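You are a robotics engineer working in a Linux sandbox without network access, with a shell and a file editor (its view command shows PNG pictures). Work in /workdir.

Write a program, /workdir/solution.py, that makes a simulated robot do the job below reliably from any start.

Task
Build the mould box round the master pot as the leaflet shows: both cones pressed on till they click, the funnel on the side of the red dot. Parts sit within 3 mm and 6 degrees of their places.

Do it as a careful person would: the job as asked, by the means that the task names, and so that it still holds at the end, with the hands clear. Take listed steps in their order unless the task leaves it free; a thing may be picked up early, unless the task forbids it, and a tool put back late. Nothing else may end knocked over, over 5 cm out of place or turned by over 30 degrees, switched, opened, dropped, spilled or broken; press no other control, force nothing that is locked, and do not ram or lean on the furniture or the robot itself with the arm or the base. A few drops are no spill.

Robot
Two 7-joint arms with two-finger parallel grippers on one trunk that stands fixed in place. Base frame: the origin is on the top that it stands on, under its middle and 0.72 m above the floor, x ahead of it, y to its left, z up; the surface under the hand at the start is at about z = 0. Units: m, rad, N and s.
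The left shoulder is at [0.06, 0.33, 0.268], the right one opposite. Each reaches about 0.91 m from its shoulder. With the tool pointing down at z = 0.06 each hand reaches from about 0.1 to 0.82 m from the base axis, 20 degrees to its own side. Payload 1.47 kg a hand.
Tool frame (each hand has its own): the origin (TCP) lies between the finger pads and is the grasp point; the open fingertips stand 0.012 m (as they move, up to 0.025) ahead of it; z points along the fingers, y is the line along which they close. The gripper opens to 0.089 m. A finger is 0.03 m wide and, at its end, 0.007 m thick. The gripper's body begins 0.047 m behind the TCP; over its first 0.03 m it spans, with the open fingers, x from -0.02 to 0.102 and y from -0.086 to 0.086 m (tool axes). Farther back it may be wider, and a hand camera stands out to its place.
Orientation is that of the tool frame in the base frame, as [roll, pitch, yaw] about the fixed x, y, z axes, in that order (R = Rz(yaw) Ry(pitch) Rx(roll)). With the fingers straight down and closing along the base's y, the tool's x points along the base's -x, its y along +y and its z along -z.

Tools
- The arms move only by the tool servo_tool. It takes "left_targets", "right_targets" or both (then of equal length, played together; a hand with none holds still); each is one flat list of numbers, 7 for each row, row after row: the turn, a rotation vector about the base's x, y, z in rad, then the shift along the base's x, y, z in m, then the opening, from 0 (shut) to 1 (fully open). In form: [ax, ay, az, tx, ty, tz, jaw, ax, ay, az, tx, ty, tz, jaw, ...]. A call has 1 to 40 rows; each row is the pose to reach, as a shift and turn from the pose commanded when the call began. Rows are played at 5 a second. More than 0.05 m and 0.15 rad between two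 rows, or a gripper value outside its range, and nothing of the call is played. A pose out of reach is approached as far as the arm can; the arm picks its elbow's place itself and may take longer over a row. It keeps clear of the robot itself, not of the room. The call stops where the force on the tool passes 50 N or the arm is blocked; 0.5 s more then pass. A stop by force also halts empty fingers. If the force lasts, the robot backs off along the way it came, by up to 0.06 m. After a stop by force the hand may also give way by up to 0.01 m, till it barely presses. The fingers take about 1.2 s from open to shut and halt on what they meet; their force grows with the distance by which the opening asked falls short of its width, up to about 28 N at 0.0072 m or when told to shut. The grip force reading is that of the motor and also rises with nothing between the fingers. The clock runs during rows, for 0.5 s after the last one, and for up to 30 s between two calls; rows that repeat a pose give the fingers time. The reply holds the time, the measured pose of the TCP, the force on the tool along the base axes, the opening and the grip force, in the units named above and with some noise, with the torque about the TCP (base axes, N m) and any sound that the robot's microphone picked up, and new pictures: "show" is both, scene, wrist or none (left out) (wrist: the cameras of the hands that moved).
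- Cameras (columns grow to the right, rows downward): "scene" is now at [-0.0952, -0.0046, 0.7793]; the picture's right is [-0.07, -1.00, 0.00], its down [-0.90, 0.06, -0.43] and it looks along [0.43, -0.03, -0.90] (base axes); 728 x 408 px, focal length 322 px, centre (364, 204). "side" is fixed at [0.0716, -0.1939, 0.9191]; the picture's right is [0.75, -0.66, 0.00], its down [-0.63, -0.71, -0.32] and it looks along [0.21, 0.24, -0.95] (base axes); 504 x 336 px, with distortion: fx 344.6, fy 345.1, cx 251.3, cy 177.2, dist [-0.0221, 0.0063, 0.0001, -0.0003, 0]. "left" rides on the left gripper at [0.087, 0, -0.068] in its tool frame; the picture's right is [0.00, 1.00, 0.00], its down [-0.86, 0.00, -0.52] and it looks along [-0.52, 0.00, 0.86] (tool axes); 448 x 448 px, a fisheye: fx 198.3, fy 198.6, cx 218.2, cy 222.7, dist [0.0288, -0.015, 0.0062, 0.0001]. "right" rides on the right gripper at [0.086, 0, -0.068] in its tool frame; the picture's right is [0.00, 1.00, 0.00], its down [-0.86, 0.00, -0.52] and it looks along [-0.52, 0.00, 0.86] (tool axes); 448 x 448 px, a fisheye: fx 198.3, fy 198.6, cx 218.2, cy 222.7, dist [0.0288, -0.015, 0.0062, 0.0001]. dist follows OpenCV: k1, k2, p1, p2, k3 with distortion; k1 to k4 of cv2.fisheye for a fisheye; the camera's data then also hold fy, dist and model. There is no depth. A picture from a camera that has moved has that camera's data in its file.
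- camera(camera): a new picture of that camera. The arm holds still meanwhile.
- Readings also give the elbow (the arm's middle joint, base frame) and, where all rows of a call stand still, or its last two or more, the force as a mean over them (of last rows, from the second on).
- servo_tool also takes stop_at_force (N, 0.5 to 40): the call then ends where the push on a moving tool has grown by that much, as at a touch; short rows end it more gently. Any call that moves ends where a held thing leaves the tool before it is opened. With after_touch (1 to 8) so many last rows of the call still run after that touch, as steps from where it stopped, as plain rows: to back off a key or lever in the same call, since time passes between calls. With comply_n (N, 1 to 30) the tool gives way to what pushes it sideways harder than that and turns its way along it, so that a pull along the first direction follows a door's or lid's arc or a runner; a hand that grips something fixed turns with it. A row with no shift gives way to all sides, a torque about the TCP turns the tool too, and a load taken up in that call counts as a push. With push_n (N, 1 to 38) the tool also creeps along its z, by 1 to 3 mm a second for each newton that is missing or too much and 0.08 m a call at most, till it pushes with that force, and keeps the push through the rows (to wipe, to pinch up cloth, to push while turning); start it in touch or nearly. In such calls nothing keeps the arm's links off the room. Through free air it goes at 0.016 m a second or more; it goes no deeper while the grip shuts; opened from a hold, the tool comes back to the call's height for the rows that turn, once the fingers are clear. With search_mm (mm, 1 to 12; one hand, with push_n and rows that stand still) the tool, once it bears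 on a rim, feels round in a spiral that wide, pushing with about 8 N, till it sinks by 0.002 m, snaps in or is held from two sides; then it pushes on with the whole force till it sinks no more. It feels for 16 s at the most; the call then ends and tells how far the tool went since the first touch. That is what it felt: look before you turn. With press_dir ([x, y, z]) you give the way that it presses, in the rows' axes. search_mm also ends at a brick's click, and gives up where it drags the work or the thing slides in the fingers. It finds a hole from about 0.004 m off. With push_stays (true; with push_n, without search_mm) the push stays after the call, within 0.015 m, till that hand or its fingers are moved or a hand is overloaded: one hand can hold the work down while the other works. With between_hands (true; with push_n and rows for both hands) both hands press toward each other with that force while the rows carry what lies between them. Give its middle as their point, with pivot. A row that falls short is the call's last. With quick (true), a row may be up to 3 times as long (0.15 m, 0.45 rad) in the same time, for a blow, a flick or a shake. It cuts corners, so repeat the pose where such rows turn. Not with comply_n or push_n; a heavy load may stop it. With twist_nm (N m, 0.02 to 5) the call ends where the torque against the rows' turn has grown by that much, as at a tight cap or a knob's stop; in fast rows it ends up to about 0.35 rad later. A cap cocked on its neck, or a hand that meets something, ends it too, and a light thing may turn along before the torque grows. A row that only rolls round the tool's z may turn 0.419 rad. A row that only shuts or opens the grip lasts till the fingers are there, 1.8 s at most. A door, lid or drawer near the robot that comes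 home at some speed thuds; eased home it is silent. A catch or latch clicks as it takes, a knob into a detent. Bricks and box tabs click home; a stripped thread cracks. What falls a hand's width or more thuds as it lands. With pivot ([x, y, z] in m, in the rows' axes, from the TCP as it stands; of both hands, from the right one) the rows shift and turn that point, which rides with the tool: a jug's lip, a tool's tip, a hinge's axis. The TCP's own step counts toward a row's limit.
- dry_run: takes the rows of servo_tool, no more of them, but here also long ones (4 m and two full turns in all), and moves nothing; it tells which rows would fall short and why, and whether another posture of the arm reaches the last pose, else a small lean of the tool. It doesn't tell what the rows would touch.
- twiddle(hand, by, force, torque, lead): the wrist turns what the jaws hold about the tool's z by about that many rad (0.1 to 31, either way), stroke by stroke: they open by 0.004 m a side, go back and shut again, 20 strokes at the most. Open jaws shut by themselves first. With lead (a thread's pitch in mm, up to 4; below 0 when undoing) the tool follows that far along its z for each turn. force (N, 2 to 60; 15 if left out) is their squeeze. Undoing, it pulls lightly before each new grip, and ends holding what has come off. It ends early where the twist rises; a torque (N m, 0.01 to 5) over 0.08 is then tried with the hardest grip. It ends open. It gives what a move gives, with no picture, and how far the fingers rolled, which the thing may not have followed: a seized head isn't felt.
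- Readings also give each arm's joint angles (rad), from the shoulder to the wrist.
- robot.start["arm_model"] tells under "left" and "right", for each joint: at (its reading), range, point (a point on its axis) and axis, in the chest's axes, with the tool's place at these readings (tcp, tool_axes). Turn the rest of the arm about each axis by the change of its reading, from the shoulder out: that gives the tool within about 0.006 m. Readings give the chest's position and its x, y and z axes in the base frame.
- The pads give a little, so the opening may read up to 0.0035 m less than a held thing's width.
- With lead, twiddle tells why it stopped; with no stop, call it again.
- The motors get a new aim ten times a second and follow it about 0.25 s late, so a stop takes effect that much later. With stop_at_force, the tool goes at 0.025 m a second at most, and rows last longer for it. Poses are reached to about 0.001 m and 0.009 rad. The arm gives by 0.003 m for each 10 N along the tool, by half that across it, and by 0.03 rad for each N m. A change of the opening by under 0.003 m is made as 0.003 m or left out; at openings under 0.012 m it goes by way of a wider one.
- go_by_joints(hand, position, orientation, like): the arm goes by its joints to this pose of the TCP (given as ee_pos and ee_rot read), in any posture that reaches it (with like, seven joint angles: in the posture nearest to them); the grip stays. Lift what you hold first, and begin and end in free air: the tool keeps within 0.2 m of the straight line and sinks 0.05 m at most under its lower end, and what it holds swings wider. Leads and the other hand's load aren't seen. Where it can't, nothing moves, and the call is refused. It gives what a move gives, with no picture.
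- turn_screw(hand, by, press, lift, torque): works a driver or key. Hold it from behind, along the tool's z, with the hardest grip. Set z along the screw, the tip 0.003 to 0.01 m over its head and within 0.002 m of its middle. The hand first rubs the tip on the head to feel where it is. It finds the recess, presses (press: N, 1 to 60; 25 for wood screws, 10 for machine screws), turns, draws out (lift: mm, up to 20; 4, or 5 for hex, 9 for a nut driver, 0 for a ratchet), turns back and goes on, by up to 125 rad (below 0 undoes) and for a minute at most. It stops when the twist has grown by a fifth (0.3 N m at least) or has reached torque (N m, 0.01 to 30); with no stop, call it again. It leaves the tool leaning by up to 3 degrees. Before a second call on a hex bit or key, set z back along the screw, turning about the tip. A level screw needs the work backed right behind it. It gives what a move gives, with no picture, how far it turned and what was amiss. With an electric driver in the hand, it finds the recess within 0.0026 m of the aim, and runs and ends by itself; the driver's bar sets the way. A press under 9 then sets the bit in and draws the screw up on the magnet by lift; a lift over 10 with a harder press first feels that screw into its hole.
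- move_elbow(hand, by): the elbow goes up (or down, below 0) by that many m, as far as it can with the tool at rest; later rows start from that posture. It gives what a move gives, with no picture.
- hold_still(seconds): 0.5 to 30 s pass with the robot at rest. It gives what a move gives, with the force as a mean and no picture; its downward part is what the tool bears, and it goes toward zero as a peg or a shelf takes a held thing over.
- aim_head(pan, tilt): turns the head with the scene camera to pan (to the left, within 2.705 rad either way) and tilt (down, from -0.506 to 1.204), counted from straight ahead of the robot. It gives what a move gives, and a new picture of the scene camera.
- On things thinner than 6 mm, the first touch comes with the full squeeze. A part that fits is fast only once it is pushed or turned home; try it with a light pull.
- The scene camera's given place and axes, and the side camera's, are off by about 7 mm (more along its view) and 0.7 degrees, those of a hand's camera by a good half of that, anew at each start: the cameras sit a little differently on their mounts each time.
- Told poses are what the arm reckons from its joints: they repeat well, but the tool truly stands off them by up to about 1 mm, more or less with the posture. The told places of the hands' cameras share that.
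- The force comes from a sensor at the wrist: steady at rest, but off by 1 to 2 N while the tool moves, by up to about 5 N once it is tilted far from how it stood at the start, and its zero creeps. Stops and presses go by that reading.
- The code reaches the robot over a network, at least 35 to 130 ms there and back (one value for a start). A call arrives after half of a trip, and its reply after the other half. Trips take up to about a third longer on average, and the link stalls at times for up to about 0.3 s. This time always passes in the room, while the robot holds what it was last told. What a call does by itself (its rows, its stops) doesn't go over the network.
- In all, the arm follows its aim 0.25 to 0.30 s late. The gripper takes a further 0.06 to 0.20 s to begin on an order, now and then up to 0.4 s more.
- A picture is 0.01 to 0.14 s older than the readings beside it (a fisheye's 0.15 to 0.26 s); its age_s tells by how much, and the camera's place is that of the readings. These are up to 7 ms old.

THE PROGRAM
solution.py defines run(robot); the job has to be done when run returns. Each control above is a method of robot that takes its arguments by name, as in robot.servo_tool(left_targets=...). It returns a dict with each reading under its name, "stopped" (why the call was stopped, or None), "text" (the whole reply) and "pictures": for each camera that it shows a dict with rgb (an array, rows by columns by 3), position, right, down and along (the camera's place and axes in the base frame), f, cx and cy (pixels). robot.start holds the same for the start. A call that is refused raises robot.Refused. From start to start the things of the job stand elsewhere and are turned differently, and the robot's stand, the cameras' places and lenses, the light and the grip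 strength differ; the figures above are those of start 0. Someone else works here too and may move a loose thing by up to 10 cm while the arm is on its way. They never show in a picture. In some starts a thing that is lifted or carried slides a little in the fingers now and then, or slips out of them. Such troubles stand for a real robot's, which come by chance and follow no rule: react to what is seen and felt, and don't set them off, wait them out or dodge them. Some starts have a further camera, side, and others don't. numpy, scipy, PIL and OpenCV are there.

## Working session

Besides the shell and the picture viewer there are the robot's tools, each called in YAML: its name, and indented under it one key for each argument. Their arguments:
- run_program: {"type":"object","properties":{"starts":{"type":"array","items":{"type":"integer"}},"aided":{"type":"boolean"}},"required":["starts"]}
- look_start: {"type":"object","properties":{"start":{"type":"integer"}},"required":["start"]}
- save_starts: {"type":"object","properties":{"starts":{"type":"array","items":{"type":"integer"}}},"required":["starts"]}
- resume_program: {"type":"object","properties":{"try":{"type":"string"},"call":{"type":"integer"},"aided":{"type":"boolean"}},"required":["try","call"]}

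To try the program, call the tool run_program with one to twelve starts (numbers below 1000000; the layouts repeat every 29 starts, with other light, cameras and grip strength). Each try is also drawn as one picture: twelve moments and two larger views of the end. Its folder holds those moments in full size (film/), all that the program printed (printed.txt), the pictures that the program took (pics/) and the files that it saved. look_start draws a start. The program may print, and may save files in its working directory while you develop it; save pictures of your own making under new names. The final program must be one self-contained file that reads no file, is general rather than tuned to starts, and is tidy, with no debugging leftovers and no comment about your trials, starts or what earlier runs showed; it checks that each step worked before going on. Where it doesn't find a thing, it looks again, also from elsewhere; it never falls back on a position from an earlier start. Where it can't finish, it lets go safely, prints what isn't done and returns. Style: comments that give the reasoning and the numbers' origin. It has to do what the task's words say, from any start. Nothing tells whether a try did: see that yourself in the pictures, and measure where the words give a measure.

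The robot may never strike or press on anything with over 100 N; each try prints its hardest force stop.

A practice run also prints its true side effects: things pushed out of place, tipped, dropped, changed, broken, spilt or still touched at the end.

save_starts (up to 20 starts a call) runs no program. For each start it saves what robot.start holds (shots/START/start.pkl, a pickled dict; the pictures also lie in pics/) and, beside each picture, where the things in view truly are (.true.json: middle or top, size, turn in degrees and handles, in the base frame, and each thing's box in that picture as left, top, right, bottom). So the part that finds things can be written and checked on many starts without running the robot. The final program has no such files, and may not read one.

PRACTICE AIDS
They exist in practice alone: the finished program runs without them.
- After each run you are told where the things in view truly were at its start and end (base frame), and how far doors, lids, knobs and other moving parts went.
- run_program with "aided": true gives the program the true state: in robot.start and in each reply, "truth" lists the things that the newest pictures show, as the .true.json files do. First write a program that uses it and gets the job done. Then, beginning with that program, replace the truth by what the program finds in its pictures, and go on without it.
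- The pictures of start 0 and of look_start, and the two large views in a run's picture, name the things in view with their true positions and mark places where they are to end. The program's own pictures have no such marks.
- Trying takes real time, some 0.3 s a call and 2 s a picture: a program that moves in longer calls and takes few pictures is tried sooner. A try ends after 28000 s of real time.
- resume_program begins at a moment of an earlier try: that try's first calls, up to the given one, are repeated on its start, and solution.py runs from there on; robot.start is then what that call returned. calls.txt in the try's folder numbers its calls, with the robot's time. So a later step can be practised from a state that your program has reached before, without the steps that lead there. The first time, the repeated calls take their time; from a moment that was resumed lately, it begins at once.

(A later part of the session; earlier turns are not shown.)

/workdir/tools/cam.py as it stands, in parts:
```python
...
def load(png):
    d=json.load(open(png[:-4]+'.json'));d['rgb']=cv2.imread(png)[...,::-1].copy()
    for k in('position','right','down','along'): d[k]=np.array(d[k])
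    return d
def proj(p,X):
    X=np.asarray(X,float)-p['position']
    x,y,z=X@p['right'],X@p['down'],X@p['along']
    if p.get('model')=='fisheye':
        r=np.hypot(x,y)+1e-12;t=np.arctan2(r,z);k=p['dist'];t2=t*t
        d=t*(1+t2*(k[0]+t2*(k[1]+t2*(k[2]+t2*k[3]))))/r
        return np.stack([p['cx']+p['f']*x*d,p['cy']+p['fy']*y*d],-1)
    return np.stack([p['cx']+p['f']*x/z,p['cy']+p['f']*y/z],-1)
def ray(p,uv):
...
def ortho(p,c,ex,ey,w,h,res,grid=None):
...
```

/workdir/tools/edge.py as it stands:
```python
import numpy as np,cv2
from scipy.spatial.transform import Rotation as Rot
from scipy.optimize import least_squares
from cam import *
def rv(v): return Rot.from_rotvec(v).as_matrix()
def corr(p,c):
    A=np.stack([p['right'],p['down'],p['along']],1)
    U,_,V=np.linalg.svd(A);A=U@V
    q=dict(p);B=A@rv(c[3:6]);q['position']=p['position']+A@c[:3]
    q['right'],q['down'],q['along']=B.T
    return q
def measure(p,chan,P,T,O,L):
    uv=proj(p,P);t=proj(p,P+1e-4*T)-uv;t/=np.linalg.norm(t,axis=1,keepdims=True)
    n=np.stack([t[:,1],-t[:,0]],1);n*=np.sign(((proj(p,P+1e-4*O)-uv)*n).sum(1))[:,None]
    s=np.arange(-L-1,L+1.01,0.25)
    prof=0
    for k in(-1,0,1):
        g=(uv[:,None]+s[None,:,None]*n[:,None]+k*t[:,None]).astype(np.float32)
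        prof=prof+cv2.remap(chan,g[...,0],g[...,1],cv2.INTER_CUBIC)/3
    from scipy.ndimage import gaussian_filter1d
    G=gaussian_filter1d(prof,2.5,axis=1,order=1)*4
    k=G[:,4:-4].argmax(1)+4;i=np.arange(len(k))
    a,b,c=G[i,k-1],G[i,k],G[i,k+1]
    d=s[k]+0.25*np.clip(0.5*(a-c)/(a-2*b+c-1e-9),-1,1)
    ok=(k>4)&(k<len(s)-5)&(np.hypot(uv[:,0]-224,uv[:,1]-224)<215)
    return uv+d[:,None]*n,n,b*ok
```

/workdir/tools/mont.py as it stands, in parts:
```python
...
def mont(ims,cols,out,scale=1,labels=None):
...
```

View /workdir/view/a.png

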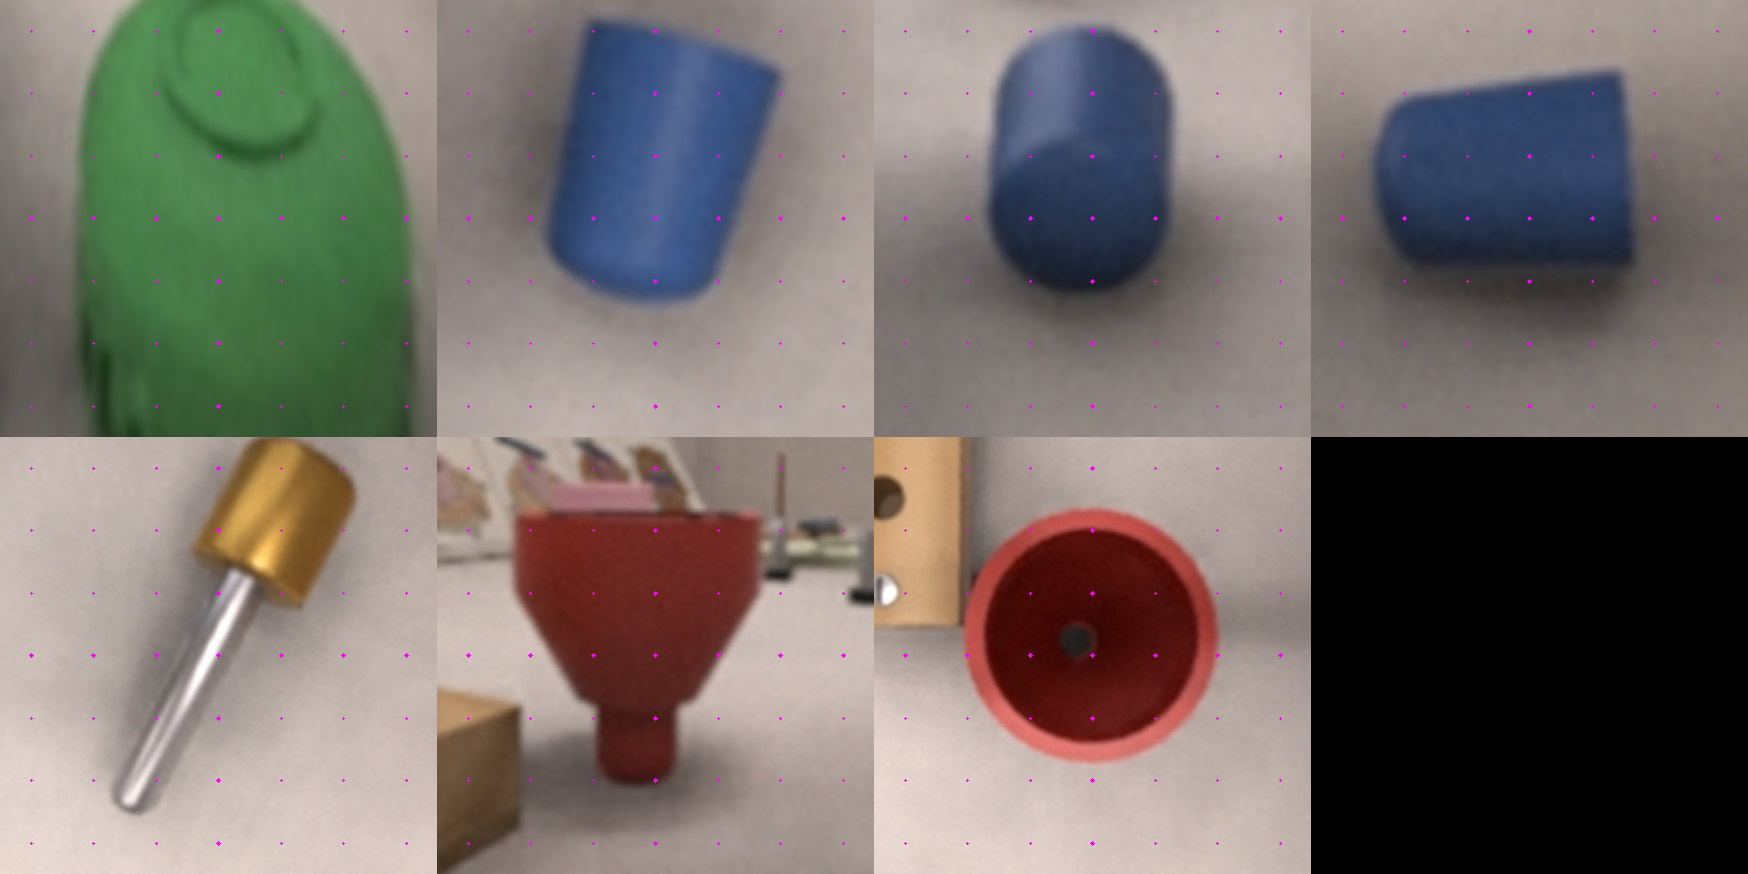

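View /workdir/view/b.png

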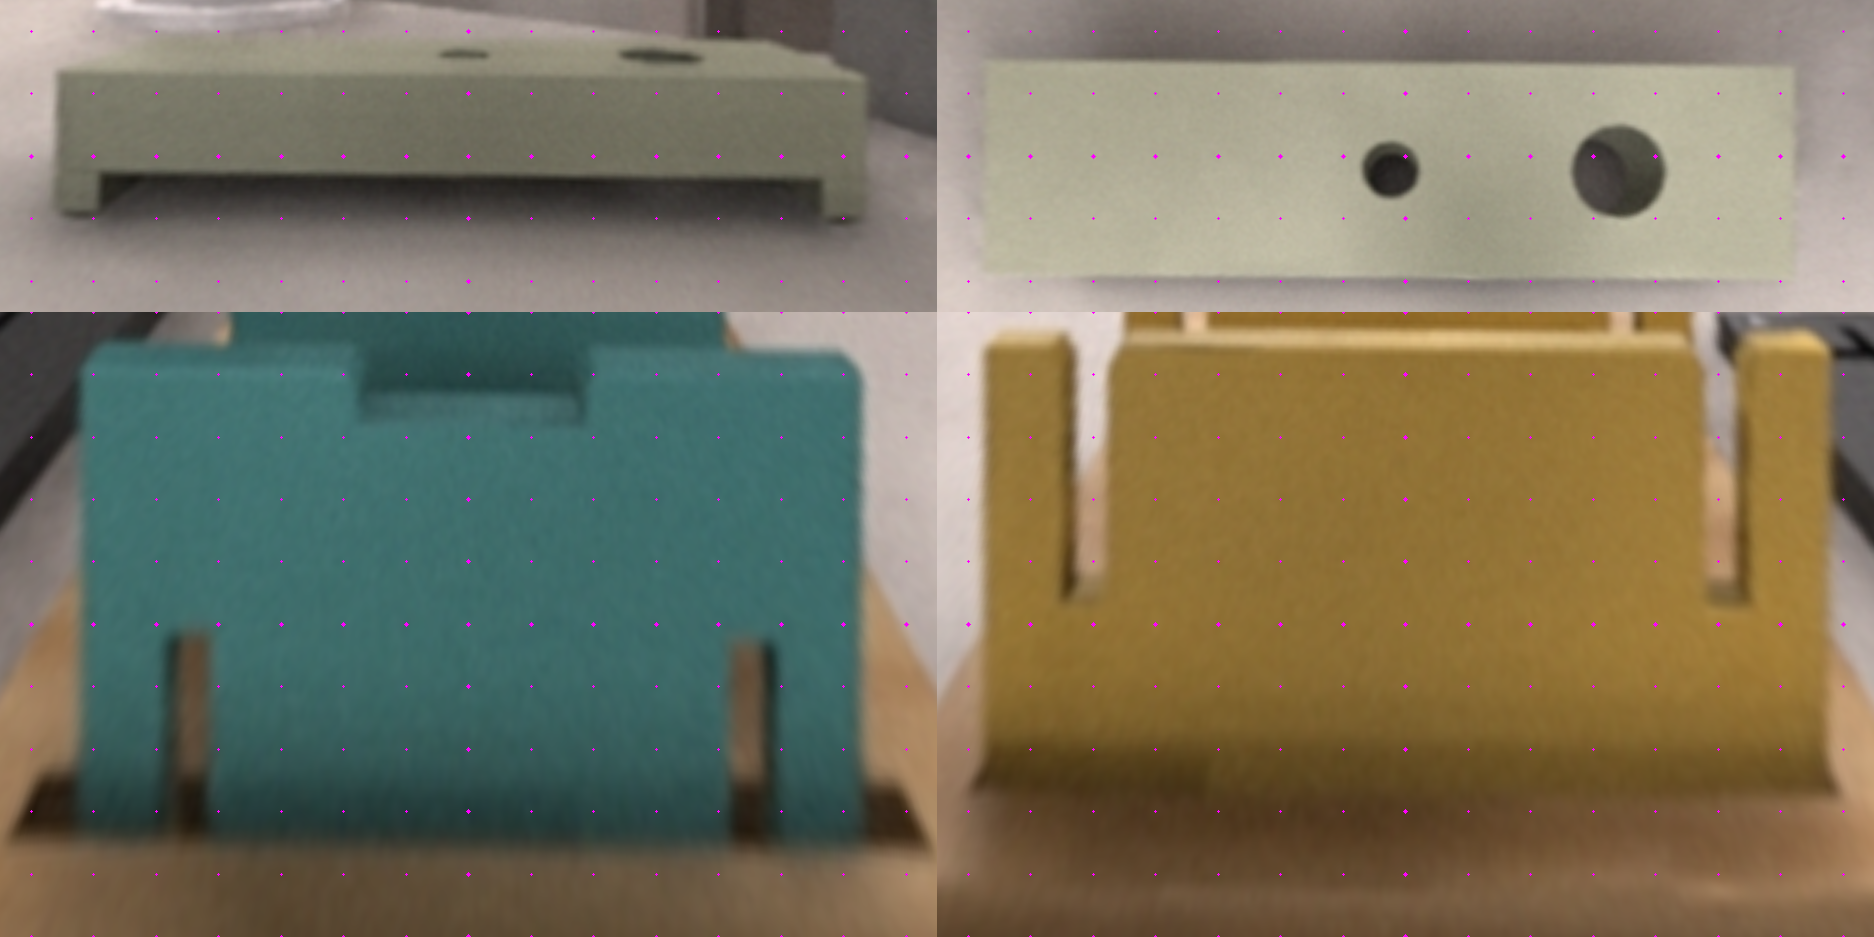

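View /workdir/view/c.png

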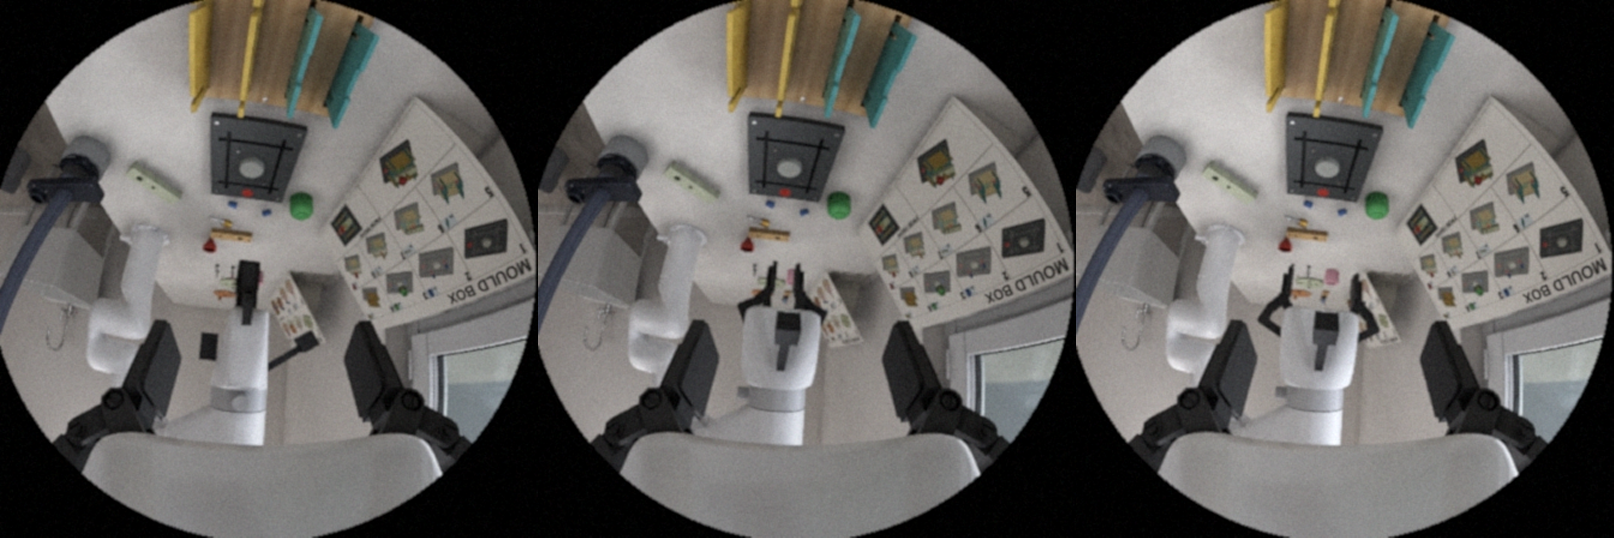

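```bash
cd /workdir; python - <<'E'
import sys,glob,pickle;sys.path.insert(0,'tools')
from edge import *;from mont import mont
x=np.load('view/cal0.npy')
F=sorted(glob.glob('runs/007_start0/pics/*left.png'))[1:]
Z=np.array([0,0,1.]);c=np.array([.35,-.03,.22])
W=[ortho(load(F[0]),c+Z*.06,[1,0,0],-Z,.24,.24,.0005,.02)]+[ortho(load(f),c+Z*.06+[0,.012,0],[1,0,0],-Z,.24,.24,.0005,.02) for f in F[1:]]
F=sorted(glob.glob('runs/007_start0/pics/*right.png'))[1:]
V=[corr(load(f),x[4:10]) for f in F]
o=np.array([-.002,-.002,-.0017])
W.append(cv2.resize(cv2.imread(F[0]),(480,480)))
v=corr(load('runs/004_start0/pics/032_right.png'),x[4:10])
W.append(ortho(v,[.31,-.27,.018],[0,-1,0],[-1,0,0],.24,.24,.0005,.02))
v=corr(load('runs/004_start0/pics/038_right.png'),x[4:10])
W.append(ortho(v,[.338,.213,.016],[0,-1,0],[-1,0,0],.24,.24,.0005,.02))
mont(W,3,'view/a.png')
# peg tops by triangulation
F=sorted(glob.glob('runs/006_start0/pics/*right.png'))[1:10]+sorted(glob.glob('runs/005_start0/pics/*right.png'))[16:21]
for sg in(1,-1):
    A=np.zeros((3,3));b=np.zeros(3)
    for f in F:
        v=corr(load(f),x[4:10]);uv=proj(v,[x[0]+sg*.027,x[1]-sg*.0365,.025]);u,w=np.round(uv).astype(int)
        g=cv2.GaussianBlur(v['rgb'].astype(np.float32).mean(2),(0,0),1.2)[w-6:w+7,u-6:u+7]
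        if g.max()-np.median(g)<25: continue
        m=np.clip(g-(g.max()+np.median(g))/2,0,None);yy,xx=np.mgrid[-6:7,-6:7]
        d=ray(v,np.array([u+(m*xx).sum()/m.sum(),w+(m*yy).sum()/m.sum()]));M=np.eye(3)-np.outer(d,d);A+=M;b+=M@v['position']
    print((np.linalg.solve(A,b)-[x[0],x[1],x[3]])@rv([0,0,x[2]])*1000)
E
```

```text
[ 27.14349779 -36.29939359  22.99845278]
[-27.11132628  36.18650563  23.28953683]
```

View /workdir/view/a.png

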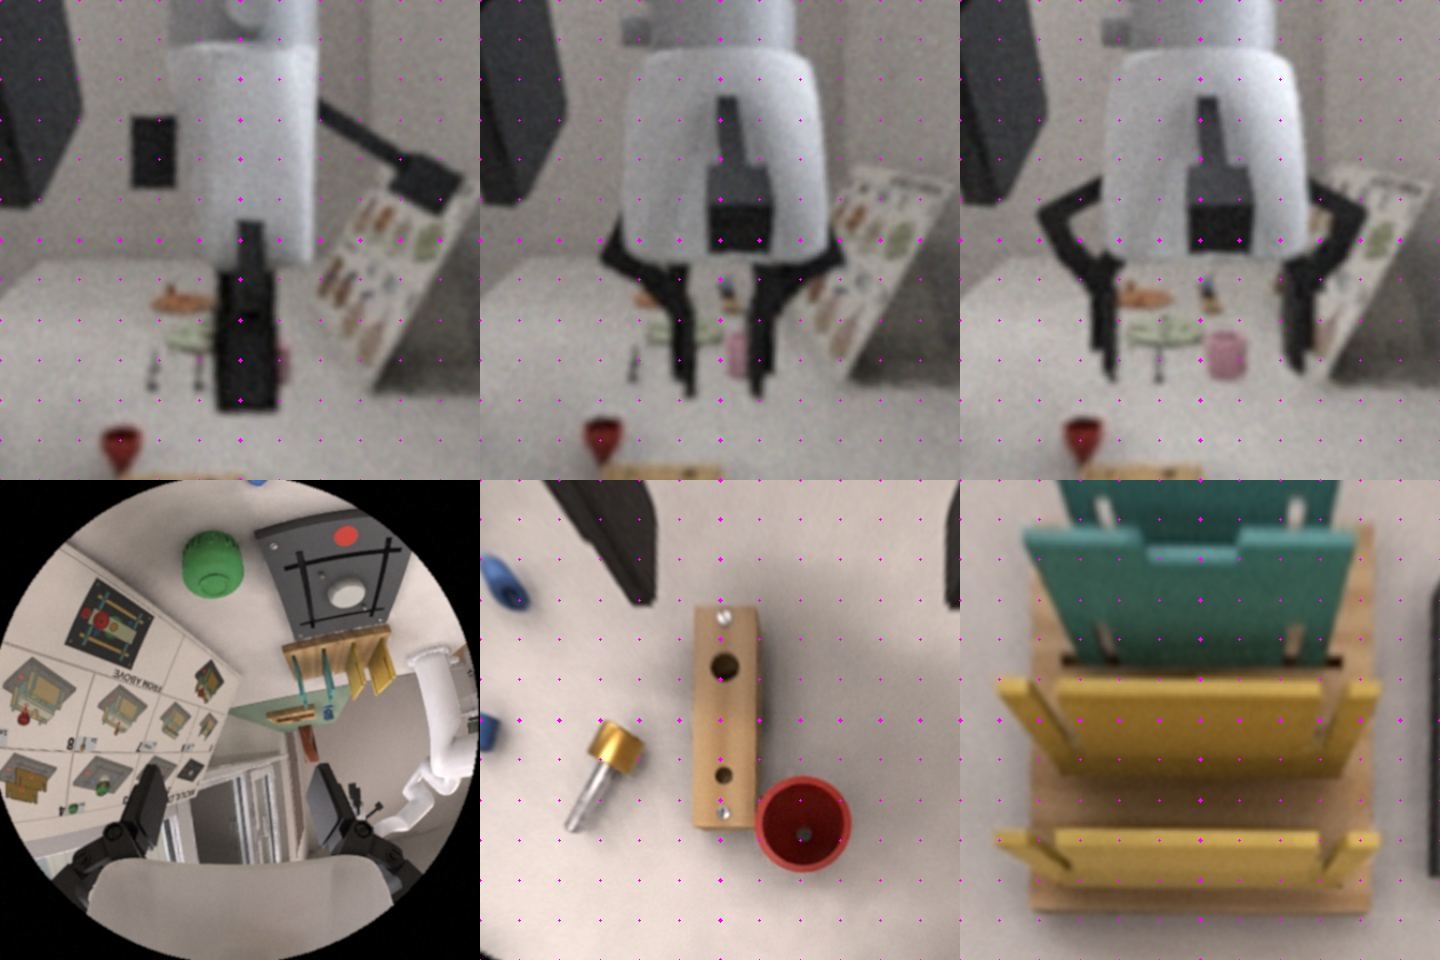

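```bash
cd /workdir; python - <<'E'
import sys,glob,pickle;sys.path.insert(0,'tools')
from edge import *;from mont import mont
x=np.load('view/cal0.npy')
u=np.array([0.5,0,0.866]);t=rv([0,0,np.radians(-1)])@[0,-1,0];u=rv([0,0,np.radians(-1)])@u
W=[]
for f in('004_start0/pics/006_right.png','004_start0/pics/012_right.png'):
    v=corr(load('runs/'+f),x[4:10])
    W.append(ortho(v,np.array([.539,-.003,-.0017])+u*.15,t,-u,.48,.36,.0006,.02))
mont(W,2,'view/a.png')
E
```

```text
(no output)
```

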